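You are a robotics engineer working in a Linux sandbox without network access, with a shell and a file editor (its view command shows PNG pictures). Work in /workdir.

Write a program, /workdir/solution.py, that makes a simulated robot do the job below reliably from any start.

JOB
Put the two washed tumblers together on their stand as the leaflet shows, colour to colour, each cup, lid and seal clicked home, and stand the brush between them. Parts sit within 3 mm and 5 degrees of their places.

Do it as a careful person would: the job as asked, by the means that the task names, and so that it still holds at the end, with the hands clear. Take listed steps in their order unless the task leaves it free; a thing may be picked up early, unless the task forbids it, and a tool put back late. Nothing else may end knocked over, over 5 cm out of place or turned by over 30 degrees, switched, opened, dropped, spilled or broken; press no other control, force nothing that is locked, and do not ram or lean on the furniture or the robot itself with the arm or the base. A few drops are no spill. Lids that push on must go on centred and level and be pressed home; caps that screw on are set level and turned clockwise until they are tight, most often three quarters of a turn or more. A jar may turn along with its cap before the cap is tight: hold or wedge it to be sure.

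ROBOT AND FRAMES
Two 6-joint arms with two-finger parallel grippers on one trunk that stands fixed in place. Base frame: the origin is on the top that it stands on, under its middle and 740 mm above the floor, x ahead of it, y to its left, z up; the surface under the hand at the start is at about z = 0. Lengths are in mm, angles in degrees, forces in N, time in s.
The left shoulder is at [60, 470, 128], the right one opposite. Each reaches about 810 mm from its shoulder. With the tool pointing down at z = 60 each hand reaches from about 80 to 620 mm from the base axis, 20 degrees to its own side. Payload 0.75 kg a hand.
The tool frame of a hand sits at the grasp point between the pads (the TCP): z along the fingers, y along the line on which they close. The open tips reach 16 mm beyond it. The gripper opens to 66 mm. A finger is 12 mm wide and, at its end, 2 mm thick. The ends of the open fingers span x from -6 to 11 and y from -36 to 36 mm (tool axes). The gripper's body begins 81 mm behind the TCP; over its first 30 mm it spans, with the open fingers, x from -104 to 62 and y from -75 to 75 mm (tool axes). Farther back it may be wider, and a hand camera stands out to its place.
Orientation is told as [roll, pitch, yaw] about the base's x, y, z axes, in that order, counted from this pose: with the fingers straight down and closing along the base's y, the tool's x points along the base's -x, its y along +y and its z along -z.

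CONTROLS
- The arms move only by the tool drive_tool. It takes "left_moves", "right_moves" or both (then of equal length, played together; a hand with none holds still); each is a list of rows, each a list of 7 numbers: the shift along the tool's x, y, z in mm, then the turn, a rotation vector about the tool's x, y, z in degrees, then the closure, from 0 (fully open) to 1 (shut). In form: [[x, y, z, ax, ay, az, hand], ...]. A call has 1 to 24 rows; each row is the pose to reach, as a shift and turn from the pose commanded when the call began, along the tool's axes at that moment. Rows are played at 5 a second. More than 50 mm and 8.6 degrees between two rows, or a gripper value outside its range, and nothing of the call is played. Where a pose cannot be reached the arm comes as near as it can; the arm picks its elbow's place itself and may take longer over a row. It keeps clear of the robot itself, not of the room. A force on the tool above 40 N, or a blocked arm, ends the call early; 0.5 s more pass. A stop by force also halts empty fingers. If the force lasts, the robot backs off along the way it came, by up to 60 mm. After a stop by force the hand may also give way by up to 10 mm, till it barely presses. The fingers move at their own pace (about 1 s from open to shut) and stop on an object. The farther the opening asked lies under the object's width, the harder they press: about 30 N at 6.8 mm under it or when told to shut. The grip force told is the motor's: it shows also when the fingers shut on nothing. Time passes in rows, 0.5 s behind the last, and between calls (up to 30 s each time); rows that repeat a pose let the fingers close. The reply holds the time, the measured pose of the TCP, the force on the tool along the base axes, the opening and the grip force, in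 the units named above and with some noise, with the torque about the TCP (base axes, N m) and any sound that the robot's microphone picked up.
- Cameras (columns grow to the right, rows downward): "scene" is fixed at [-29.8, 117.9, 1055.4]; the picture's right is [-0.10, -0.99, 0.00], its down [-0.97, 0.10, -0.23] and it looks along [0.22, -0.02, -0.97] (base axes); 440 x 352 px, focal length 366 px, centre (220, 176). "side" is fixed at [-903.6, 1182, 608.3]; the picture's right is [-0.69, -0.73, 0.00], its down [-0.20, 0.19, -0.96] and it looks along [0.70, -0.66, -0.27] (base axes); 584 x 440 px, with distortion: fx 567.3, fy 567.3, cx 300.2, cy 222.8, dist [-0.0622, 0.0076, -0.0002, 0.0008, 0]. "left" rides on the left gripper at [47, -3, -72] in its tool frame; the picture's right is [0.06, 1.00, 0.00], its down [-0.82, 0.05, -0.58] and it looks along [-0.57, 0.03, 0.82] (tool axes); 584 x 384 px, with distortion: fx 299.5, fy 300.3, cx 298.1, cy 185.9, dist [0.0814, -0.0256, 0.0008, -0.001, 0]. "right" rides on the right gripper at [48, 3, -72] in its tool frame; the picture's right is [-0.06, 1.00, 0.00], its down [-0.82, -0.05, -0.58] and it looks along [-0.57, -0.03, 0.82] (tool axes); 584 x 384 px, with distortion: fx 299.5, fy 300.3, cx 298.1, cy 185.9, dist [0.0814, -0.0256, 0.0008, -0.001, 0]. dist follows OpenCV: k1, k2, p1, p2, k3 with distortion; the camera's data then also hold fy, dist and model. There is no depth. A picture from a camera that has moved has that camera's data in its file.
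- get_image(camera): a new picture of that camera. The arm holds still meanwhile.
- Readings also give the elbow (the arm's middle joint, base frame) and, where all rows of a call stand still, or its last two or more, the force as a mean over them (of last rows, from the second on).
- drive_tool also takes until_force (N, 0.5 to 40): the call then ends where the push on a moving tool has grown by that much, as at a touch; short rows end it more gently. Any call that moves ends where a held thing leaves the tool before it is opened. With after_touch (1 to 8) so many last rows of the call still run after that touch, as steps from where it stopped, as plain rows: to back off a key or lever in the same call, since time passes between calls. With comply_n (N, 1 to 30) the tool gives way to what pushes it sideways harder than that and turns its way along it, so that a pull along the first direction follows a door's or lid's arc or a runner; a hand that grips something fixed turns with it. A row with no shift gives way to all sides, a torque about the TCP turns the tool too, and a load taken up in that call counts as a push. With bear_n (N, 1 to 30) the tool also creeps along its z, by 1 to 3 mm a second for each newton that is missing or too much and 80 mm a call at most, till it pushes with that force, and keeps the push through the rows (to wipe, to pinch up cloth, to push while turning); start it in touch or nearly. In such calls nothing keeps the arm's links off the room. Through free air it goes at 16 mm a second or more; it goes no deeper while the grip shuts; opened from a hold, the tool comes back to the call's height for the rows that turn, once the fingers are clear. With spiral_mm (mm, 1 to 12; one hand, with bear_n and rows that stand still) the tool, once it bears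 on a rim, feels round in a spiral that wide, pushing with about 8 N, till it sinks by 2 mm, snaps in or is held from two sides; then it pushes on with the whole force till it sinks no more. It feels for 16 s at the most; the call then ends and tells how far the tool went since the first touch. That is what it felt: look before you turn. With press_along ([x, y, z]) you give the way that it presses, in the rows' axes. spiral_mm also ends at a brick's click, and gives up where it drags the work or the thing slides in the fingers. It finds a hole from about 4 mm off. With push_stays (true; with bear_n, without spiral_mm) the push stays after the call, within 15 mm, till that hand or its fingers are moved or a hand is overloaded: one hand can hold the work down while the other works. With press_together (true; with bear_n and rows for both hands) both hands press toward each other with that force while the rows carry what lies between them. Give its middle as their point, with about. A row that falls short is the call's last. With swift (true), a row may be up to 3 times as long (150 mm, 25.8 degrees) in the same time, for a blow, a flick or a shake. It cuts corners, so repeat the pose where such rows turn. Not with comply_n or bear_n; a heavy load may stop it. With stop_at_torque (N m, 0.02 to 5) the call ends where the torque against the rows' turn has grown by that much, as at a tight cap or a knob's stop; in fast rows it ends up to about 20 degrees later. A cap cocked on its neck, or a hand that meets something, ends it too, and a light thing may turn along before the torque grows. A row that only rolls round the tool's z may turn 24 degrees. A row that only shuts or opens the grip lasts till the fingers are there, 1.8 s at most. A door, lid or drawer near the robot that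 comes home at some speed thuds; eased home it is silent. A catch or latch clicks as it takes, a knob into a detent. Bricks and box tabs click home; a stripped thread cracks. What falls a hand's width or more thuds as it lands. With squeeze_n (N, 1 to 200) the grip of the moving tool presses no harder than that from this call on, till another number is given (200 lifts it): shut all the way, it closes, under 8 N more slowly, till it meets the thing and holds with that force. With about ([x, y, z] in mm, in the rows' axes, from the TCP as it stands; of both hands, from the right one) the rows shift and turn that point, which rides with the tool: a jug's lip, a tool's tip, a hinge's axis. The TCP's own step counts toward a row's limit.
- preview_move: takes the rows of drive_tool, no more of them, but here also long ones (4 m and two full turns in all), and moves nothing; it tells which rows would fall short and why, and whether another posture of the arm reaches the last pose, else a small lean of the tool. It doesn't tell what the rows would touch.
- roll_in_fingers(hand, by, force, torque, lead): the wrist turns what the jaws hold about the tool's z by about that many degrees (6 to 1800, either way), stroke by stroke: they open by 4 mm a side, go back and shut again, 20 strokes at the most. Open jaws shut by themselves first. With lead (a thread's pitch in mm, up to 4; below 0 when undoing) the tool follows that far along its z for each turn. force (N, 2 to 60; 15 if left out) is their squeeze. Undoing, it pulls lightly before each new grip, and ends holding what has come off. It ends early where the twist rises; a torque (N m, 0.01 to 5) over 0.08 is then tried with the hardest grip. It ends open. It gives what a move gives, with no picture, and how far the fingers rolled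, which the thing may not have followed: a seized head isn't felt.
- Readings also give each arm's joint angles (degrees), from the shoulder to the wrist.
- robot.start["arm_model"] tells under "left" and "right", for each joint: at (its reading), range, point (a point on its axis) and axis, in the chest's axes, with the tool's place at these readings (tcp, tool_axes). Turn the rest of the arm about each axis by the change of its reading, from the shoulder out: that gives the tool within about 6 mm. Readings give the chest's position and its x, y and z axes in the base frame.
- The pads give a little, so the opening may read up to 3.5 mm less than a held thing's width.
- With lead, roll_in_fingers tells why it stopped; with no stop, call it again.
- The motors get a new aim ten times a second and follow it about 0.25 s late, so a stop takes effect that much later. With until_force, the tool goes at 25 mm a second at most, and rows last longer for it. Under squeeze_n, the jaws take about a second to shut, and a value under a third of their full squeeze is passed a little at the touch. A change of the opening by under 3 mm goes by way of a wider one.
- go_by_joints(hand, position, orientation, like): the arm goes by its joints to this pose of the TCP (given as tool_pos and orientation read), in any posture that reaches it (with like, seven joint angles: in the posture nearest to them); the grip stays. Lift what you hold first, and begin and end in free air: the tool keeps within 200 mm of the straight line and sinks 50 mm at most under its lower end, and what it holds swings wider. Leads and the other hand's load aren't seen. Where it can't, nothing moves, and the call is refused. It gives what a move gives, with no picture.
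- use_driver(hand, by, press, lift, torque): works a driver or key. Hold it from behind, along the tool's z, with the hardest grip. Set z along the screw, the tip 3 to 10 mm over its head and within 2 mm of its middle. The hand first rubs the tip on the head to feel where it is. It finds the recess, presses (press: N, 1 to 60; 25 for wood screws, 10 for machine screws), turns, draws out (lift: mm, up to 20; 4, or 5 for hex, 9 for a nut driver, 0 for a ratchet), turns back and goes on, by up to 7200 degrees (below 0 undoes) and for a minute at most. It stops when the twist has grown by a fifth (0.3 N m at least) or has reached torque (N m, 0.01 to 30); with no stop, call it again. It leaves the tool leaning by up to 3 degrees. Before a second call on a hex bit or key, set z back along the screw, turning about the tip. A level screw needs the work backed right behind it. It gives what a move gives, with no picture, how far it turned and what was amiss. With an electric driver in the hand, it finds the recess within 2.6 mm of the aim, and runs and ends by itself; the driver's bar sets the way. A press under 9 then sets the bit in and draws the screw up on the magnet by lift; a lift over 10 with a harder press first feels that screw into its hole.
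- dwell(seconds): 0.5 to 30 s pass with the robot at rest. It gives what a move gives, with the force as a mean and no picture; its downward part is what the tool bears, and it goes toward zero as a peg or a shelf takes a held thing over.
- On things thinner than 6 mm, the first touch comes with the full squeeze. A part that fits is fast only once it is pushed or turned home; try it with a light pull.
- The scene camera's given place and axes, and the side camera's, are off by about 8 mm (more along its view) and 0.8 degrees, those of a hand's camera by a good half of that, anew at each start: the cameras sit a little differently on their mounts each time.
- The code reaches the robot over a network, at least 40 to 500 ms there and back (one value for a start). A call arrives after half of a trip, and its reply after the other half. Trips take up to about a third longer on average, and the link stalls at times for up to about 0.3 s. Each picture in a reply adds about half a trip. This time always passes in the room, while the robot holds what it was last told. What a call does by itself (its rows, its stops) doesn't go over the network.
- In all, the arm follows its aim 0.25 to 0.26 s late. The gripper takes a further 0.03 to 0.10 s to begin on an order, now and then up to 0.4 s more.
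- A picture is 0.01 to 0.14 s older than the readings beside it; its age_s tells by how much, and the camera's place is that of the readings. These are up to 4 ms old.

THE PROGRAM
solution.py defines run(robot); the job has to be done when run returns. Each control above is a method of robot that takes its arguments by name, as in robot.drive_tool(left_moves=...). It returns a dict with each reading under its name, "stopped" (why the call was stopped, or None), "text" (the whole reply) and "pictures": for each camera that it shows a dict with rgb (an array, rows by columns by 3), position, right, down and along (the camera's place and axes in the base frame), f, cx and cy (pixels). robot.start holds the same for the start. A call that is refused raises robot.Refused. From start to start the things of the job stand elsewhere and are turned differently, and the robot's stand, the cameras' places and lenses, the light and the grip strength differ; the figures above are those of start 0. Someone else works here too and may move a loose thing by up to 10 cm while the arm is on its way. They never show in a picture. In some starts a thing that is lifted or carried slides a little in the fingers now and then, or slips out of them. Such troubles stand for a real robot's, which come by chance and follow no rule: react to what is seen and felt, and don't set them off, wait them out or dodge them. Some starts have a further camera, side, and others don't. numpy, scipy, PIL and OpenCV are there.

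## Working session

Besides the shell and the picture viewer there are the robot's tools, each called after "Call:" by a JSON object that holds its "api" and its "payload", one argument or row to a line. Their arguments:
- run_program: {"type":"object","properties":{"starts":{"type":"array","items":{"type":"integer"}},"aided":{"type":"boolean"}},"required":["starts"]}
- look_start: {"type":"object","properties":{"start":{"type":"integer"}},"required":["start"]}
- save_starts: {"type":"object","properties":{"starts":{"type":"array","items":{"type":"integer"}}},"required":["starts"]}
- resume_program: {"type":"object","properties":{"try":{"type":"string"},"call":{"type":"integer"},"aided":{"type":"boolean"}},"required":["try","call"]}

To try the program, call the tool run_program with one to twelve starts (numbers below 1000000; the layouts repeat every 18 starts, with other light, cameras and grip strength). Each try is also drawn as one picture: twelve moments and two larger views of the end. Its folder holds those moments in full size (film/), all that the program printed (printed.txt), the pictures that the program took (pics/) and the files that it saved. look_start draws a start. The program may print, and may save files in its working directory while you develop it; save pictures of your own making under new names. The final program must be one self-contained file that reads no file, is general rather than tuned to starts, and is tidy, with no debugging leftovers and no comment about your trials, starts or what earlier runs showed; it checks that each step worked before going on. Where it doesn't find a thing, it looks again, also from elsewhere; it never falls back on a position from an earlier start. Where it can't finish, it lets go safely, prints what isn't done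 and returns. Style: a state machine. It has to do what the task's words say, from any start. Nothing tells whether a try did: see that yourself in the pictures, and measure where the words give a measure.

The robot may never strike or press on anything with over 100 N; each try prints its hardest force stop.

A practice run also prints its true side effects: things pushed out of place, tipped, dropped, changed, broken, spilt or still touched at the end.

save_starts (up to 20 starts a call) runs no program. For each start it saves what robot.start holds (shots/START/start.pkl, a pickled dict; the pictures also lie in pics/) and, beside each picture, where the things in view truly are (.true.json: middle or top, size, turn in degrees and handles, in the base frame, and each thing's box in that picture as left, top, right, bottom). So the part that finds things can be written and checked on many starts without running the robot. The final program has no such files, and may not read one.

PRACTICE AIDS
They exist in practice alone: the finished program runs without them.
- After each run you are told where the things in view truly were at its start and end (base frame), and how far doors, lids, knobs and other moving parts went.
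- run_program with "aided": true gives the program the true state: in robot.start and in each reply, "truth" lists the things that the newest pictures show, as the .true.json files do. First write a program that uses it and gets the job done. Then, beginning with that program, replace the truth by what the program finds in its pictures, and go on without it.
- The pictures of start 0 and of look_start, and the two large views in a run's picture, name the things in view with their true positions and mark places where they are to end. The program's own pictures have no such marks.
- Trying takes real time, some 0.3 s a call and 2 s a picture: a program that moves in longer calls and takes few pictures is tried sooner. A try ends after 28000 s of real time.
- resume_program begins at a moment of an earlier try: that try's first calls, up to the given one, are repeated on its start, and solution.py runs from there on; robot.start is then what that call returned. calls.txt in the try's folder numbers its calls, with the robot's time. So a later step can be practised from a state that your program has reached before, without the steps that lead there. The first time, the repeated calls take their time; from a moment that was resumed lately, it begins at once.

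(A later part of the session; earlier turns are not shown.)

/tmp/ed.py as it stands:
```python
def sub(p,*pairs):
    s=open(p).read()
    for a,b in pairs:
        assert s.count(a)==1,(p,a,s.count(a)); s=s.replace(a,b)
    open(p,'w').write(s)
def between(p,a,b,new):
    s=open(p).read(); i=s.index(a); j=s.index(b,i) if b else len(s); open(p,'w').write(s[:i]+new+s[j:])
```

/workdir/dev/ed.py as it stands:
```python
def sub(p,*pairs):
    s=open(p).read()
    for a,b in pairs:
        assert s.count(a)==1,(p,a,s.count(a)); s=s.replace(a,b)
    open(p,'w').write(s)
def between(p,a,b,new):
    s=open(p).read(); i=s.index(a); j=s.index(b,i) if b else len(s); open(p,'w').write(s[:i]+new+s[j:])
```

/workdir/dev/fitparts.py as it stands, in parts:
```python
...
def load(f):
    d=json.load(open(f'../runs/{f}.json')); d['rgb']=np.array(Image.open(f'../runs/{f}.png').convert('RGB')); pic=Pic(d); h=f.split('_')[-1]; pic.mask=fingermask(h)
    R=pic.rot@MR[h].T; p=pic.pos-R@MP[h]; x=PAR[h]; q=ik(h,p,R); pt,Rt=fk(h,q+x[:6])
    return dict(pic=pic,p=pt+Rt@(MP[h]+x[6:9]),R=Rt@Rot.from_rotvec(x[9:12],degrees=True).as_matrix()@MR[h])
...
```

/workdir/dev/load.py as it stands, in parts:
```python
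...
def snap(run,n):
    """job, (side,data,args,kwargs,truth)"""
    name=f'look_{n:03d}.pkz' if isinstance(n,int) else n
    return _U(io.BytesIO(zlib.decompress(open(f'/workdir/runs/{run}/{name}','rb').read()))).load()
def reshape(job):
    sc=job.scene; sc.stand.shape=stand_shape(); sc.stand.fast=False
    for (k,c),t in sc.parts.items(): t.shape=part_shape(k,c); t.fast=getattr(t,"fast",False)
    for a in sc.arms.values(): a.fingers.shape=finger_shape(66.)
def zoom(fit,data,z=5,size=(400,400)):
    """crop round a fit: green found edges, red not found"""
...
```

Call:
{"api": "run_program", "payload": {
  "starts": [1,3,4,6,8,15],
  "aided": true
}}

```text
start 1: the program ran to its end; ended at 1279 s after 815 calls; force stops 0; side effects: none; picture: runs/021_start1/film.png
truly, at the start (base frame, mm): tumbler stand middle [316.0, 58.0, 29.0], turned -94.0 degrees; teal silicone boot middle [131.0, -65.0, 15.0], turned 16.0 degrees; teal straw middle [270.0, -390.0, 18.0], turned -72.0 degrees; orange silicone boot middle [434.0, -24.0, 15.0], turned -132.0 degrees; orange straw middle [242.0, -306.0, 18.0], turned -72.0 degrees; straw brush middle [274.0, -341.0, 19.0], turned -72.0 degrees; teal tumbler middle [438.0, 196.0, 53.0], turned -122.0 degrees; teal tumbler lid middle [176.0, 207.0, 11.0], turned -137.0 degrees; teal straw seal middle [358.0, 336.0, 10.0], turned 15.0 degrees; orange tumbler middle [459.0, 291.0, 53.0], turned -91.0 degrees; orange tumbler lid middle [408.0, -189.0, 11.0], turned 67.0 degrees; orange straw seal middle [346.0, -102.0, 10.0], turned -141.0 degrees; leaflet middle [613.0, 54.0, 133.0], turned -91.0 degrees; straw rest middle [256.0, -348.0, 10.0], turned -72.0 degrees
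truly, at the end (base frame, mm): tumbler stand middle [317.0, 57.0, 29.0], turned -94.0 degrees; teal silicone boot middle [314.0, 113.0, 27.0], turned -148.0 degrees; teal straw middle [315.0, 112.0, 106.0], turned 158.0 degrees; orange silicone boot middle [306.0, 2.0, 27.0], turned -131.0 degrees; orange straw middle [306.0, 3.0, 106.0], turned 29.0 degrees; straw brush middle [354.0, 39.0, 99.0], turned 7.0 degrees; teal tumbler middle [314.0, 113.0, 69.0], turned 46.0 degrees; teal tumbler lid middle [314.0, 113.0, 123.0], turned 47.0 degrees; teal straw seal middle [314.0, 113.0, 136.0], turned 156.0 degrees; orange tumbler middle [306.0, 2.0, 69.0], turned -121.0 degrees; orange tumbler lid middle [306.0, 2.0, 123.0], turned 81.0 degrees; orange straw seal middle [306.0, 2.0, 136.0], turned -141.0 degrees; straw rest middle [256.0, -350.0, 10.0], turned -73.0 degrees
[230 insert] teal seal: it does not go in
[242 insert] teal seal: it does not go in
[254 insert] teal seal: it does not go in
[266 insert] teal seal: it does not go in
[394 check] teal straw: it does not sit right
[402 lift] teal straw: the right hand cannot reach its goal
[402 withdraw] teal straw: the right hand cannot reach its goal
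[402 withdraw] teal straw: the right hand cannot reach its goal
[402 withdraw] teal straw: the right hand cannot reach its goal
[402 withdraw] teal straw: the right hand cannot reach its goal
[402 withdraw] teal straw: the right hand cannot reach its goal
[402 withdraw] teal straw: the right hand cannot reach its goal
[402 withdraw] teal straw: the right hand cannot reach its goal
[465 insert] brush: it does not go in
[481 insert] brush: it does not go in
[492 insert] brush: it does not go in
[504 insert] brush: it does not go in
[519 insert] brush: it does not go in
[551 aim] brush: it does not show in the fingers
[555 aim] brush: it does not show in the fingers
[558 aim] brush: it does not show in the fingers
[561 aim] brush: it does not show in the fingers
[564 aim] brush: it does not show in the fingers
[584 approach] brush: it is not where it was
[601 aim] brush: it does not show in the fingers
[604 aim] brush: it does not show in the fingers
[607 aim] brush: it does not show in the fingers
[610 aim] brush: it does not show in the fingers
[613 aim] brush: it does not show in the fingers
[649 aim] brush: it does not show in the fingers
[653 aim] brush: it does not show in the fingers
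[673 check] brush: it does not show where it was let go
[679 approach] brush: it is not where it was
[700 aim] teal lid: it does not show in the fingers
[813 finish] Not done: teal lid, teal seal, teal straw, brush
[815 finish] cpu 93 clock 1278.7 looks 163

start 3: the program ran to its end; ended at 765 s after 566 calls; force stops 0; side effects: none; picture: runs/021_start3/film.png
truly, at the start (base frame, mm): tumbler stand middle [366.0, -106.0, 29.0], turned -91.0 degrees; teal silicone boot middle [474.0, -108.0, 15.0], turned -2.0 degrees; teal straw middle [360.0, -507.0, 18.0], turned -78.0 degrees; orange silicone boot middle [270.0, 22.0, 15.0], turned -95.0 degrees; orange straw middle [341.0, -421.0, 18.0], turned -78.0 degrees; straw brush middle [369.0, -459.0, 19.0], turned -78.0 degrees; teal tumbler middle [453.0, 48.0, 53.0], turned -78.0 degrees; teal tumbler lid middle [229.0, 192.0, 11.0], turned -86.0 degrees; teal straw seal middle [355.0, 295.0, 10.0], turned -100.0 degrees; orange tumbler middle [479.0, 160.0, 53.0], turned 64.0 degrees; orange tumbler lid middle [443.0, -304.0, 11.0], turned -102.0 degrees; orange straw seal middle [285.0, -305.0, 10.0], turned -99.0 degrees; leaflet middle [627.0, -140.0, 133.0], turned -89.0 degrees
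truly, at the end (base frame, mm): tumbler stand middle [366.0, -105.0, 29.0], turned -90.0 degrees; teal silicone boot middle [361.0, -48.0, 27.0], turned -72.0 degrees; teal straw middle [361.0, -50.0, 106.0], turned -102.0 degrees; orange silicone boot middle [360.0, -161.0, 27.0], turned -126.0 degrees; orange straw middle [360.0, -160.0, 106.0], turned -88.0 degrees; straw brush middle [457.0, -53.0, 11.0], turned -36.0 degrees; teal tumbler middle [361.0, -48.0, 69.0], turned -92.0 degrees; teal tumbler lid middle [361.0, -48.0, 123.0], turned -85.0 degrees; teal straw seal middle [361.0, -48.0, 136.0], turned -130.0 degrees; orange tumbler middle [360.0, -161.0, 69.0], turned -11.0 degrees; orange tumbler lid middle [360.0, -161.0, 123.0], turned -87.0 degrees; orange straw seal middle [360.0, -161.0, 136.0], turned -84.0 degrees; straw rest middle [350.0, -463.0, 10.0], turned -77.0 degrees
[38 insert] teal boot: it does not go in
[364 aim] brush: it does not show in the fingers
[368 aim] brush: it does not show in the fingers
[371 aim] brush: it does not show in the fingers
[374 aim] brush: it does not show in the fingers
[377 aim] brush: it does not show in the fingers
[405 aim] brush: it does not show in the fingers
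[408 aim] brush: it does not show in the fingers
[411 aim] brush: it does not show in the fingers
[414 aim] brush: it does not show in the fingers
[417 aim] brush: it does not show in the fingers
[449 aim] brush: it does not show in the fingers
[465 insert] brush: it does not go in
[469 aim] brush: it does not show in the fingers
[472 aim] brush: it does not show in the fingers
[475 aim] brush: it does not show in the fingers
[500 grasp] brush: the fingers did not close on it
[503 approach] brush: it is not where it was
[523 aim] brush: it does not show in the fingers
[526 aim] brush: it does not show in the fingers
[529 aim] brush: it does not show in the fingers
[555 check] brush: it does not show where it was let go
[564 finish] Not done: brush
[566 finish] cpu 74 clock 765.3 looks 136

start 4: the program ran to its end; ended at 657 s after 420 calls; force stops 0; side effects: none; picture: runs/021_start4/film.png
truly, at the start (base frame, mm): tumbler stand middle [312.0, -128.0, 29.0], turned -24.0 degrees; teal silicone boot middle [125.0, -285.0, 15.0], turned 172.0 degrees; teal straw middle [315.0, -511.0, 18.0], turned -52.0 degrees; orange silicone boot middle [121.0, -192.0, 15.0], turned -33.0 degrees; orange straw middle [262.0, -441.0, 18.0], turned -52.0 degrees; straw brush middle [303.0, -464.0, 19.0], turned -52.0 degrees; teal tumbler middle [335.0, 38.0, 53.0], turned -85.0 degrees; teal tumbler lid middle [215.0, 151.0, 11.0], turned 11.0 degrees; teal straw seal middle [231.0, 287.0, 10.0], turned -108.0 degrees; orange tumbler middle [376.0, 184.0, 53.0], turned -70.0 degrees; orange tumbler lid middle [385.0, -328.0, 11.0], turned -94.0 degrees; orange straw seal middle [262.0, -335.0, 10.0], turned -97.0 degrees; leaflet middle [558.0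, -109.0, 133.0], turned -93.0 degrees; straw rest middle [288.0, -476.0, 10.0], turned -52.0 degrees
truly, at the end (base frame, mm): tumbler stand middle [312.0, -128.0, 29.0], turned -24.0 degrees; teal silicone boot middle [259.0, -110.0, 27.0], turned 141.0 degrees; teal straw middle [260.0, -110.0, 106.0], turned -89.0 degrees; orange silicone boot middle [362.0, -156.0, 27.0], turned -20.0 degrees; orange straw middle [261.0, -441.0, 18.0], turned -52.0 degrees; straw brush middle [303.0, -464.0, 19.0], turned -52.0 degrees; teal tumbler middle [259.0, -110.0, 69.0], turned -85.0 degrees; teal tumbler lid middle [259.0, -110.0, 123.0], turned -3.0 degrees; teal straw seal middle [259.0, -110.0, 136.0], turned 118.0 degrees; orange tumbler middle [362.0, -156.0, 69.0], turned -141.0 degrees; orange tumbler lid middle [362.0, -156.0, 123.0], turned -20.0 degrees; orange straw seal middle [362.0, -156.0, 136.0], turned -82.0 degrees; straw rest middle [288.0, -476.0, 10.0], turned -52.0 degrees
[384 approach] orange straw: it is not where it was
[392 approach] orange straw: it is not where it was
[400 approach] orange straw: it is not where it was
[408 approach] orange straw: it is not where it was
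[413 prepare] brush: no hand can take it to its place
[413 prepare] brush: no hand can take it to its place
[413 prepare] brush: no hand can take it to its place
[413 prepare] brush: no hand can take it to its place
[413 prepare] brush: no hand can take it to its place
[413 prepare] brush: no hand can take it to its place
[413 prepare] brush: no hand can take it to its place
[413 prepare] brush: no hand can take it to its place
[418 finish] Not done: orange straw, brush
[420 finish] cpu 45 clock 656.4 looks 89

start 6: the program ran to its end; ended at 770 s after 500 calls; force stops 0; side effects: none; picture: runs/021_start6/film.png
truly, at the start (base frame, mm): tumbler stand middle [282.0, -56.0, 29.0], turned 83.0 degrees; teal silicone boot middle [151.0, -254.0, 15.0], turned 86.0 degrees; teal straw middle [312.0, -445.0, 18.0], turned -59.0 degrees; orange silicone boot middle [96.0, 127.0, 15.0], turned 59.0 degrees; orange straw middle [266.0, -370.0, 18.0], turned -59.0 degrees; straw brush middle [305.0, -397.0, 19.0], turned -59.0 degrees; teal tumbler middle [285.0, 183.0, 53.0], turned -122.0 degrees; teal tumbler lid middle [155.0, 256.0, 11.0], turned -86.0 degrees; teal straw seal middle [188.0, 384.0, 10.0], turned 137.0 degrees; orange tumbler middle [315.0, 285.0, 53.0], turned -71.0 degrees; orange tumbler lid middle [319.0, -259.0, 11.0], turned -73.0 degrees; orange straw seal middle [234.0, -237.0, 10.0], turned -96.0 degrees; leaflet middle [487.0, 8.0, 133.0], turned -92.0 degrees
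truly, at the end (base frame, mm): tumbler stand middle [281.0, -58.0, 29.0], turned 83.0 degrees; teal silicone boot middle [281.0, -114.0, 27.0], turned 117.0 degrees; teal straw middle [311.0, -444.0, 18.0], turned -59.0 degrees; orange silicone boot middle [293.0, -4.0, 27.0], turned 29.0 degrees; orange straw middle [265.0, -369.0, 18.0], turned -59.0 degrees; straw brush middle [251.0, -53.0, 99.0], turned -91.0 degrees; teal tumbler middle [230.0, 127.0, 28.0], turned -58.0 degrees; teal tumbler lid middle [155.0, 256.0, 11.0], turned -86.0 degrees; teal straw seal middle [188.0, 384.0, 10.0], turned 137.0 degrees; orange tumbler middle [293.0, -4.0, 69.0], turned -102.0 degrees; orange tumbler lid middle [293.0, -4.0, 124.0], turned -88.0 degrees; orange straw seal middle [234.0, -237.0, 10.0], turned -96.0 degrees; straw rest middle [288.0, -406.0, 10.0], turned -59.0 degrees
[37 insert] teal boot: it does not go in
[94 carry] teal cup: stopped in row 2 (left hand): the held thing left the tool; the commanded pose is now the measured one
[100 aim] teal cup: it does not show in the fingers
[119 carry] teal cup: stopped in row 7 (left hand): the held thing left the tool; the commanded pose is now the measured one
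[177 search] teal cup: the teal cup is nowhere to be seen
[233 search] teal cup: the teal cup is nowhere to be seen
[498 finish] Not done: teal cup, teal lid, orange lid, teal seal, orange seal, teal straw, orange straw
[500 finish] cpu 56 clock 769.4 looks 113

start 8: the program ran to its end; ended at 584 s after 383 calls; force stops 0; side effects: none; picture: runs/021_start8/film.png
truly, at the start (base frame, mm): tumbler stand middle [377.0, -157.0, 29.0], turned -172.0 degrees; teal silicone boot middle [150.0, -266.0, 15.0], turned 137.0 degrees; teal straw middle [272.0, -455.0, 18.0], turned -104.0 degrees; orange silicone boot middle [62.0, 127.0, 15.0], turned -26.0 degrees; orange straw middle [294.0, -370.0, 18.0], turned -104.0 degrees; straw brush middle [301.0, -416.0, 19.0], turned -104.0 degrees; teal tumbler middle [449.0, 34.0, 53.0], turned -104.0 degrees; teal tumbler lid middle [285.0, 169.0, 11.0], turned -49.0 degrees; teal straw seal middle [321.0, 284.0, 10.0], turned -110.0 degrees; orange tumbler middle [402.0, 137.0, 53.0], turned -31.0 degrees; orange tumbler lid middle [439.0, -284.0, 11.0], turned -103.0 degrees; orange straw seal middle [347.0, -266.0, 10.0], turned -56.0 degrees; leaflet middle [607.0, -104.0, 133.0], turned -87.0 degrees; straw rest middle [283.0, -413.0, 10.0], turned -104.0 degrees
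truly, at the end (base frame, mm): tumbler stand middle [377.0, -157.0, 29.0], turned -172.0 degrees; teal silicone boot middle [433.0, -144.0, 27.0], turned 124.0 degrees; teal straw middle [272.0, -456.0, 18.0], turned -104.0 degrees; orange silicone boot middle [321.0, -160.0, 27.0], turned -141.0 degrees; orange straw middle [321.0, -161.0, 106.0], turned -60.0 degrees; straw brush middle [301.0, -417.0, 19.0], turned -104.0 degrees; teal tumbler middle [473.0, -2.0, 28.0], turned -22.0 degrees; teal tumbler lid middle [285.0, 169.0, 11.0], turned -49.0 degrees; teal straw seal middle [321.0, 284.0, 10.0], turned -110.0 degrees; orange tumbler middle [321.0, -160.0, 69.0], turned -48.0 degrees; orange tumbler lid middle [321.0, -160.0, 123.0], turned -103.0 degrees; orange straw seal middle [321.0, -160.0, 136.0], turned -70.0 degrees; straw rest middle [283.0, -413.0, 10.0], turned -104.0 degrees
[82 carry] teal cup: stopped in row 11 (right hand): the held thing left the tool; the commanded pose is now the measured one
[140 search] teal cup: the teal cup is nowhere to be seen
[196 search] teal cup: the teal cup is nowhere to be seen
[252 search] teal cup: the teal cup is nowhere to be seen
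[377 prepare] brush: no hand can take it to its place
[377 prepare] brush: no hand can take it to its place
[377 prepare] brush: no hand can take it to its place
[377 prepare] brush: no hand can take it to its place
[377 prepare] brush: no hand can take it to its place
[377 prepare] brush: no hand can take it to its place
[377 prepare] brush: no hand can take it to its place
[377 prepare] brush: no hand can take it to its place
[381 finish] Not done: teal cup, teal lid, teal seal, teal straw, brush
[383 finish] cpu 58 clock 584.0 looks 130

start 15: the program ran to its end; ended at 723 s after 389 calls; force stops 0; side effects: none; picture: runs/021_start15/film.png
truly, at the start (base frame, mm): tumbler stand middle [341.0, -138.0, 29.0], turned 60.0 degrees; teal silicone boot middle [169.0, -291.0, 15.0], turned 122.0 degrees; teal straw middle [455.0, -513.0, 18.0], turned -58.0 degrees; orange silicone boot middle [248.0, 23.0, 15.0], turned -173.0 degrees; orange straw middle [408.0, -438.0, 18.0], turned -58.0 degrees; straw brush middle [447.0, -465.0, 19.0], turned -58.0 degrees; teal tumbler middle [408.0, 98.0, 53.0], turned -95.0 degrees; teal tumbler lid middle [254.0, 163.0, 11.0], turned 67.0 degrees; teal straw seal middle [480.0, 290.0, 10.0], turned 37.0 degrees; orange tumbler middle [416.0, 190.0, 53.0], turned -58.0 degrees; orange tumbler lid middle [436.0, -334.0, 11.0], turned -95.0 degrees; orange straw seal middle [242.0, -333.0, 10.0], turned -63.0 degrees; leaflet middle [611.0, -154.0, 133.0], turned -85.0 degrees
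truly, at the end (base frame, mm): tumbler stand middle [341.0, -138.0, 29.0], turned 60.0 degrees; teal silicone boot middle [319.0, -189.0, 27.0], turned 122.0 degrees; teal straw middle [320.0, -189.0, 106.0], turned 0.0 degrees; orange silicone boot middle [374.0, -92.0, 27.0], turned 172.0 degrees; orange straw middle [407.0, -437.0, 18.0], turned -58.0 degrees; straw brush middle [314.0, -122.0, 99.0], turned -109.0 degrees; teal tumbler middle [319.0, -189.0, 69.0], turned -111.0 degrees; teal tumbler lid middle [319.0, -189.0, 123.0], turned 36.0 degrees; teal straw seal middle [319.0, -189.0, 136.0], turned -52.0 degrees; orange tumbler middle [374.0, -92.0, 69.0], turned -72.0 degrees; orange tumbler lid middle [374.0, -92.0, 123.0], turned -96.0 degrees; orange straw seal middle [374.0, -92.0, 136.0], turned -34.0 degrees; straw rest middle [430.0, -474.0, 10.0], turned -58.0 degrees
[316 approach] orange straw: it is not where it was
[324 approach] orange straw: it is not where it was
[332 approach] orange straw: it is not where it was
[340 approach] orange straw: it is not where it was
[387 finish] Not done: orange straw
[389 finish] cpu 47 clock 723.1 looks 82
```

```bash
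cd /workdir
f=runs/021_start1/log.txt; grep -n 'grasp teal seal' $f | head -1; awk '/grasp teal seal/{c++} c==1' $f | head -62 | sed 's/sta:.*tlid/tlid/' | cut -c1-150
```

```text
257:  [215 t341] grasp teal seal 
  [215 t341] grasp teal seal 
      #216 t343 l z39.6 F[0.3, 0.3, 1.4] w46.1 true [358, 336, 10] t0  
      #217 t345 l z25.5 F[1.0, -1.1, 0.7] w46.1 true [358, 336, 10] t0  
      #218 t346 l z23.9 F[0.6, -0.3, 4.9] w25.8 true [358, 337, 10] t1  
  [218 t346] lift teal seal pad off [-0.15  0.7  -1.37]
      #219 t348 l z58.0 F[-0.6, 0.0, -1.8] w25.8 true [358, 338, 44] t1  
  [219 t348] carry teal seal 
  [222 t361] aim teal seal 
    look 44 left 0.2s tlid:MISS[-4,8,1] tsea:94[4,4,2]
    look 45 right 0.3s tlid:95[3,9,-3] olid:82[5,3,1] tsea:88[4,4,0]
      #225 t364 l z165.6 F[-0.2, 0.3, 1.2] w25.8 true [314, 120, 151] t1 rel [-1, 5, 15]  
      #226 t366 l z159.9 F[0.9, -0.8, 0.7] w25.8 true [315, 120, 146] t1 rel [0, 5, 10]  
  [226 t366] insert teal seal est [ 0.45  0.34 11.07] axis [0.25 0.03] true [0, 5, 10]
      #227 t367 l z157.6 F[0.7, -0.9, 12.4] w25.8 true [315, 119, 143] t1 rel [-1, 5, 7]  POP
      #228 t368 l z157.6 F[0.2, 0.0, 13.4] w25.8 true [315, 119, 143] t1 rel [-1, 5, 7]  
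      #229 t369 l z157.6 F[1.0, 0.0, 14.8] w25.8 true [315, 119, 143] t1 rel [-1, 5, 7]  
      #230 t370 l z157.5 F[-1.2, 1.0, 12.5] w25.8 true [315, 120, 143] t1 rel [-1, 6, 7]  
!! teal seal: it does not go in
  [230 t370] recover teal seal 
  [230 t370] withdraw teal seal 
  [231 t371] carry teal seal 
  [234 t383] aim teal seal 
    look 46 left 0.3s tlid:MISS[2,10,-3] tsea:89[4,4,1]
    look 47 right 0.3s tlid:76[2,10,-3] olid:93[4,3,1] tsea:86[4,5,0]
      #237 t386 l z164.2 F[0.8, -1.5, 0.9] w25.8 true [314, 120, 150] t1 rel [-2, 6, 14]  
      #238 t387 l z159.0 F[1.7, 0.5, 1.3] w25.8 true [314, 119, 145] t0 rel [-2, 5, 9]  
      #239 t388 l z158.1 F[0.1, -0.2, 1.6] w25.8 true [313, 120, 144] t1 rel [-3, 6, 8]  
  [239 t388] insert teal seal est [-0.41 -0.38 11.09] axis [-0.01 -0.03] true [-3, 6, 8]
      #240 t390 l z157.6 F[-0.3, 0.6, 13.1] w25.8 true [314, 119, 143] t1 rel [-2, 5, 7]  
      #241 t391 l z157.6 F[-0.6, 0.0, 13.9] w25.8 true [314, 119, 143] t1 rel [-2, 5, 7]  
      #242 t392 l z157.5 F[-0.1, -0.7, 14.5] w25.8 true [314, 119, 143] t1 rel [-2, 5, 7]  
!! teal seal: it does not go in
  [242 t392] recover teal seal 
  [242 t392] withdraw teal seal 
  [243 t393] carry teal seal 
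  [244 t394] aim teal seal 
    look 48 left 0.3s tlid:MISS[2,10,-3] tsea:92[4,4,1]
    look 49 right 0.3s tlid:76[2,10,-2] olid:83[4,3,1] tsea:100[5,3,0]
      #247 t398 l z166.1 F[2.0, -4.0, 0.9] w25.8 true [314, 121, 152] t1 rel [-2, 7, 16]  
      #248 t399 l z161.6 F[1.6, -2.6, 1.0] w25.8 true [313, 121, 147] t1 rel [-3, 7, 11]  
      #249 t400 l z160.2 F[1.0, -2.8, 0.6] w25.8 true [313, 121, 146] t1 rel [-3, 7, 10]  
      #250 t401 l z160.2 F[1.0, -3.6, 0.1] w25.8 true [313, 121, 146] t1 rel [-3, 7, 10]  
  [250 t401] insert teal seal est [-0.57  0.39 12.92] axis [-0.13  0.18] true [-3, 7, 10]
      #251 t402 l z157.9 F[-0.3, 0.5, 9.5] w25.8 true [314, 120, 143] t0 rel [-2, 6, 7]  
      #252 t403 l z157.8 F[0.7, 0.4, 13.8] w25.8 true [314, 120, 143] t1 rel [-2, 7, 7]  
      #253 t404 l z157.7 F[0.1, 0.5, 14.6] w25.8 true [314, 120, 143] t1 rel [-2, 6, 7]  
      #254 t406 l z157.6 F[-0.3, 0.9, 16.0] w25.8 true [314, 120, 143] t1 rel [-2, 6, 7]  
!! teal seal: it does not go in
  [254 t406] recover teal seal 
  [254 t406] withdraw teal seal 
  [255 t407] carry teal seal 
  [256 t408] aim teal seal 
    look 50 left 0.3s tlid:MISS[2,10,-2] tsea:88[4,4,1]
    look 51 right 0.3s tlid:91[2,11,-1] olid:82[4,3,1] tsea:76[4,4,0]
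      #259 t412 l z164.5 F[2.0, -3.4, 0.3] w25.8 true [313, 122, 150] t1 rel [-3, 8, 14]  
      #260 t413 l z162.0 F[1.3, -2.5, 0.6] w25.8 true [313, 121, 147] t1 rel [-3, 7, 11]  
      #261 t414 l z160.9 F[1.5, -2.9, 1.0] w25.8 true [313, 120, 147] t1 rel [-3, 6, 11]  
      #262 t415 l z160.1 F[2.9, -2.5, -0.3] w25.8 true [313, 121, 146] t1 rel [-3, 7, 10]  
  [262 t415] insert teal seal est [-0.33 -0.56 12.05] axis [-0.2   0.23] true [-3, 7, 10]
      #263 t416 l z158.0 F[-1.1, 0.2, 11.7] w25.8 true [314, 120, 143] t1 rel [-3, 7, 7]  
      #264 t418 l z157.9 F[-0.6, 0.5, 13.9] w25.8 true [314, 120, 143] t1 rel [-3, 7, 7]  
      #265 t418 l z157.8 F[-0.9, 1.1, 14.8] w25.8 true [314, 120, 143] t2 rel [-3, 7, 7]  
```

```bash
cd /workdir; for s in 1 3 4 6 8 15; do echo == $s; grep -E '\] (insert|release) ' runs/021_start$s/log.txt | sed 's/^ *\[\([0-9]*\) t[0-9]*\]/\1/; s/  */ /g' | awk '{if($2=="insert"){printf "%s%s",(NR>1?"\n":""),$0}else{sub(/.*est/," => est");printf "%s",$0}}' | head -24 | cut -c1-190; echo; done
```

```text
== 1
36 insert teal boot est [-0.34 0.28 15.73] axis [-0.04 0.13] true [1, -1, 17] => est [-0.16 -0.25 -1.03] axis [0.03 0.02] true [1, -1, 0]
70 insert orange boot est [ 0.44 1.07 14.63] axis [-0.04 -0.46] true [1, 1, 15] => est [ 0.22 1.21 -0.19] axis [-0.14 -0.52] true [1, 1, 0]
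95 insert teal cup est [ 0.14 0.24 28.96] axis [0.2 0.04] true [0, 0, 30] => est [ 0.05 -0.49 -1.61] axis [-0.01 0.1 ] true [0, 0, 0]
124 insert orange cup est [-0.52 0.25 29.22] axis [0.06 0.1 ] true [-2, -1, 28] => est [ 1.06 -2.33 1.54] axis [-0.18 0.55] true [0, -1, 0]
147 insert teal lid est [ 0.25 -0.14 12.25] axis [0.15 0. ] true [3, 3, 9] => est [-1.7 -2.57 3.52] axis [-0.18 0.23] true [0, 0, 1]
200 insert orange lid est [ 0.36 -0.21 12.83] axis [-0.14 0.03] true [0, -1, 12] => est [0.16 0.91 0.13] axis [-0.25 -0.5 ] true [0, 0, -1]
226 insert teal seal est [ 0.45 0.34 11.07] axis [0.25 0.03] true [0, 5, 10]
239 insert teal seal est [-0.41 -0.38 11.09] axis [-0.01 -0.03] true [-3, 6, 8]
250 insert teal seal est [-0.57 0.39 12.92] axis [-0.13 0.18] true [-3, 7, 10]
262 insert teal seal est [-0.33 -0.56 12.05] axis [-0.2 0.23] true [-3, 7, 10]
272 insert teal seal est [ 0.22 0.22 11.44] axis [-0.37 0. ] true [0, 0, 13] => est [ 0.39 -0.36 -1.06] axis [-0.71 0.65] true [0, 1, 0]
347 insert orange seal est [ 0.21 -0.3 13.16] axis [-0.21 0.21] true [0, -1, 13] => est [-1.1 -0.69 0.55] axis [-0.3 0.25] true [0, 0, -1]
379 insert teal straw est [ -1.64 -1.02 136.01] axis [0.27 0.27] true [0, -1, 138] => est [ 1.3 1.61 -0.82] axis [-0.09 -0.62] true [0, 1, 1]
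424 insert orange straw est [ 0.18 -0.89 130.01] axis [-0.04 0. ] true [0, -1, 129] => est [-0.52 2.84 1.49] axis [ 1.18 -0.58] true [0, 1, 1]
461 insert brush est [-1.29 -1.37 48.4 ] axis [0.22 0.35] true [2, -7, 50]
476 insert brush est [ 0.56 -1.11 49.15] axis [-0.13 0.12] true [4, -8, 51]
488 insert brush est [ 0.34 -0.49 48.89] axis [-0.18 0.08] true [4, -8, 51]
499 insert brush est [ 0.58 -0.26 49.63] axis [-0.21 -0.07] true [4, -7, 51]
515 insert brush est [-0.24 0.37 48.77] axis [-0.04 -0.08] true [3, -6, 51]
530 insert brush est [ 0.14 -0.15 3.56] axis [54.47 17.76] true [-77, -399, -74] => est [-0.13 -0.21 -7.04] axis [54.47 17.76] true [-77, -398, -77]
574 insert brush est [-0.14 -0.13 2.33] axis [54.57 17.46] true [-78, -400, -78] => est [-0.4 -0.24 -7.58] axis [54.57 17.47] true [-77, -400, -77]
628 insert brush est [-1.04 -0.65 2.85] axis [54.64 17.13] true [-84, -404, -79] => est [-1.15 -0.62 2.28] axis [54.65 17.12] true [-84, -404, -79]
659 insert brush est [-0.3 0.03 50.17] axis [-0.11 -0.01] true [6, -14, 49] => est [-1.61 5.1 1.52] axis [ 0.94 -0.96] true [6, -14, 0]
705 insert teal lid est [ 0.54 0.21 13.06] axis [0.02 0.17] true [0, 1, -1] => est [ 2.42 1.29 -5.68] axis [0.34 0.66] true [-1, 1, 0]

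== 3
33 insert teal boot est [-0.51 0.26 17.18] axis [ 0.1 -0.13] true [-1, 1, 20]
46 insert teal boot est [-0.41 0.01 15.83] axis [0.14 0.06] true [-1, 0, 16] => est [ 0.08 -0.24 0.08] axis [ 0.16 -0.14] true [-1, -1, 0]
73 insert orange boot est [-0.42 -0.11 16.46] axis [ 0.15 -0.02] true [1, 1, 18] => est [-0.29 0.25 -1.58] axis [-0.11 -0.6 ] true [1, 1, 0]
104 insert teal cup est [ 0.13 0.41 27.5 ] axis [ 0.32 -0.37] true [0, 0, 27] => est [0.4 0.09 0.2 ] axis [0.05 0.19] true [1, 0, 0]
131 insert orange cup est [-0.12 2.31 22.39] axis [-0.21 -0.84] true [0, 1, 21] => est [-0.47 0.14 0.35] axis [-0.44 0.27] true [0, 0, 0]
159 insert teal lid est [-0.99 0.17 11.66] axis [-0.41 -0.41] true [0, 1, 10] => est [-1.99 1.73 0.99] axis [-0.54 -0.34] true [0, 1, 0]
205 insert orange lid est [ 0.53 0.14 12.15] axis [-0.23 0.22] true [2, 2, 13] => est [ 0.98 0.72 -2.23] axis [ 0.17 -0.22] true [1, 1, -1]
248 insert teal seal est [-0.36 -0.6 13.14] axis [0.18 0.16] true [0, 1, 13] => est [-0.31 -0.31 0.15] axis [-0.3 0.71] true [0, 0, 0]
273 insert orange seal est [ 0.01 -0.37 11.81] axis [0.3 0.32] true [0, 0, 11] => est [1.74 1.08 0.07] axis [0.17 0.04] true [0, 0, 0]
307 insert teal straw est [ -0.05 -0.03 129.23] axis [ 0.08 -0.34] true [0, 1, 131] => est [ 3.59 -0.83 -1.35] axis [-0.66 0.72] true [-1, 0, 1]
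336 insert orange straw est [ -0.46 0.24 128.83] axis [0.11 0.14] true [-1, 2, 129] => est [ 2.89 -0.81 -0.03] axis [-0.71 0.06] true [0, 1, 1]
386 insert brush est [-0.23 0.22 4.55] axis [56.05 11.87] true [-28, -355, -77] => est [ 0.42 0.55 -5.85] axis [56.05 11.87] true [-26, -354, -77]
429 insert brush est [-0.41 0.18 4.14] axis [56.13 11.48] true [-27, -355, -76] => est [ 0.26 0.4 -5.77] axis [56.13 11.51] true [-26, -355, -78]
460 insert brush est [-0.47 0.45 49.01] axis [0.21 0.01] true [-3, -9, 52]
487 insert brush est [-1.16 -1.14 1.86] axis [56.16 11.36] true [-28, -351, -76] => est [-1.02 -0.21 -5.45] axis [56.18 11.26] true [-28, -351, -78]
539 insert brush est [-0.5 -0.53 49.13] axis [0.16 0.09] true [4, -12, 51] => est [-0.22 1.24 -2.26] axis [ 0.08 -0.44] true [4, -13, 0]

== 4
60 insert teal boot est [ 0.28 0.43 16.59] axis [0.2 0.18] true [1, -1, 15] => est [0.31 0.51 1.3 ] axis [ 0.18 -0.05] true [1, -1, 0]
88 insert orange boot est [-0.57 -0.31 14.35] axis [0.47 0.46] true [0, -2, 14] => est [0.11 1.43 1.1 ] axis [0.1 0.34] true [1, 0, 1]
116 insert teal cup est [-1.4 -0.84 29.96] axis [0.34 0.36] true [-1, 2, 31] => est [-0.31 -0.64 -1.28] axis [0.02 0.07] true [0, 1, 0]
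145 insert orange cup est [ 0.77 -1.6 30. ] axis [-0.33 0.19] true [1, -3, 29] => est [ 0.33 -0.4 0.67] axis [-0.4 0.25] true [0, 0, 0]
170 insert teal lid est [-0.5 0.21 12.92] axis [-0.06 -0.06] true [0, 1, 13] => est [ 0.41 1.32 -0.64] axis [-0.25 -0.3 ] true [0, 1, -1]
205 insert orange lid est [ 0.36 0.42 12.88] axis [0.06 0.03] true [0, 1, 14] => est [ 0.14 1.59 -1.45] axis [-0.04 -0.7 ] true [0, 0, 0]
306 insert teal seal est [-0.36 0.45 12.22] axis [-0.06 -0.27] true [0, 1, 12] => est [-0.15 -0.28 0.17] axis [-0.15 0.13] true [0, 0, 0]
331 insert orange seal est [ 0.11 0.34 11.68] axis [ 0.06 -0.11] true [1, 0, 12] => est [ 0.87 0.92 -0.25] axis [-0.14 -0.2 ] true [1, 0, 0]
367 insert teal straw est [ 0.09 0.32 129.76] axis [-0.07 -0.24] true [1, -1, 129] => est [2.01 1.58 0.83] axis [-0.73 -0.24] true [1, 0, 1]

== 6
30 insert teal boot est [-0.35 0.4 15.24] axis [0.16 0.14] true [0, -3, 13]
45 insert teal boot est [-0.06 -0.14 17.21] axis [-0.06 -0.25] true [1, 0, 15] => est [0.43 0.96 1.49] axis [-0.12 -0.77] true [1, 1, 0]
74 insert orange boot est [-0.18 0.16 16.93] axis [ 0.06 -0.26] true [-1, 1, 19] => est [ 0.33 0.33 -2.32] axis [-0.14 -0.14] true [0, 0, 0]
246 insert orange cup est [-0.04 0.52 28.93] axis [-0.04 -0.18] true [-1, 0, 28] => est [ 0.96 -1.16 0.6 ] axis [-0.15 0.12] true [0, 0, 0]
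277 insert orange lid est [0.09 0.07 9.36] axis [-0.02 -0. ] true [-1, 0, 9] => est [ 1.49 -1.63 1.51] axis [-0.68 -0.55] true [0, -1, 1]
478 insert brush est [ 0.2 0.44 49.51] axis [-0.07 -0.11] true [1, -1, 49] => est [1.21 2.26 0.46] axis [-0.47 0.11] true [1, 1, 0]

== 8
35 insert teal boot est [-0.85 -0.27 14.87] axis [0.17 0.13] true [2, -2, 15] => est [-1.58 1.34 -0.08] axis [-0.29 0.01] true [1, 0, 0]
60 insert orange boot est [ 0.44 0.24 15.65] axis [-0.19 -0.01] true [2, -1, 16] => est [ 0.55 0.91 -0.31] axis [-0.54 -0.26] true [2, 0, 0]
271 insert orange cup est [-0.89 0.13 25.72] axis [0.22 0.01] true [-1, -1, 26] => est [ 0.59 -1.8 -0.41] axis [-0.31 0.71] true [1, -1, 0]
296 insert orange lid est [ 0.23 -0.17 12.89] axis [ 0.1 -0.07] true [0, -1, 12] => est [ 0.75 1.24 -0.86] axis [-0.28 -0.55] true [1, 0, 0]
329 insert orange seal est [ 0.33 0.32 11.68] axis [-0.46 0.05] true [1, 1, 11] => est [ 0.08 1.19 -0.16] axis [-0.65 -0.18] true [0, 0, 0]
361 insert orange straw est [ -0.02 -0.19 128.41] axis [-0.16 0.21] true [-1, -1, 128] => est [3.29 2.8 0.47] axis [-0.84 -0.51] true [1, 0, 1]

== 15
32 insert teal boot est [-0.16 0.08 14.72] axis [-0.06 0.13] true [-1, -2, 13] => est [0.66 2.09 1.66] axis [-0.79 -0.69] true [0, -1, 0]
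58 insert orange boot est [-0.58 0.23 16.19] axis [ 0.18 -0.08] true [1, -1, 18] => est [-0.5 0.9 -1.29] axis [ 0.06 -0.11] true [1, 0, 1]
86 insert teal cup est [-0.19 0.5 30.57] axis [-0.1 -0.34] true [0, 2, 35] => est [ 1.65 1.09 -4.93] axis [-0.41 -0.39] true [0, 0, 0]
115 insert orange cup est [ 0.42 0.09 28.53] axis [ 0.16 -0.25] true [0, 0, 29] => est [-0.22 0.04 -0.68] axis [0.19 0.24] true [1, 1, 0]
146 insert teal lid est [ 0.59 0.27 13.2 ] axis [-0.02 0.11] true [0, 0, 12] => est [0.6 0.86 0. ] axis [-0.62 -0.55] true [0, 0, -1]
177 insert orange lid est [-0.99 0.31 11.39] axis [0.09 0.15] true [-2, 1, 11] => est [-0.57 -0.8 -1.57] axis [-0.6 -0.34] true [0, 0, 0]
220 insert teal seal est [0.22 0.24 3.74] axis [ 0.02 -0.17] true [-162, 191, -123] => est [-0.07 0.69 0.07] axis [0.1 0.18] true [-162, 192, -126]
247 insert teal seal est [ 0.08 0.48 11.46] axis [-0.08 -0.05] true [0, 0, 14] => est [-0.35 0.07 -2.58] axis [-0.14 -0.12] true [0, 0, 0]
271 insert orange seal est [-0.38 -0.34 11.13] axis [0.04 0.22] true [0, -1, 11] => est [ 0.35 1.11 -0.55] axis [-0.44 -0.32] true [0, 0, 0]
294 insert teal straw est [ -0.14 -0.12 129.29] axis [-0.09 0.24] true [-2, 0, 130] => est [ 1.87 2.04 -0.27] axis [-0.98 -0.85] true [0, 0, 1]
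369 insert brush est [-0.47 0.18 48.92] axis [ 0.14 -0.04] true [-1, 0, 48] => est [1.78 1.03 0.36] axis [-0.77 0.45] true [-1, 1, 0]
```

```bash
cd /workdir; wc -l src/*.py dev/*.py
```

```text
   134 src/a_geometry.py
   190 src/b_shapes.py
    99 src/c_picture.py
   265 src/d_estimate.py
   207 src/e_arm.py
   239 src/f_scene.py
   307 src/g_plan.py
   395 src/h_job.py
    19 dev/an1.py
    22 dev/col.py
    12 dev/dbg_route.py
    16 dev/e1.py
    25 dev/e2.py
    21 dev/e3.py
    15 dev/e4.py
    29 dev/e5.py
    19 dev/e6.py
     7 dev/ed.py
    24 dev/errfit.py
    41 dev/fitfing.py
    45 dev/fitparts.py
    70 dev/fitstand.py
    28 dev/fric.py
   102 dev/instr.py
    27 dev/kin.py
    38 dev/lib0.py
    67 dev/lib1.py
    61 dev/load.py
    63 dev/mock.py
    19 dev/mont.py
    15 dev/plot.py
    32 dev/stiff.py
     9 dev/t_start.py
    72 dev/vis0.py
    76 dev/x1.py
    13 dev/xbase.py
  2823 total
```

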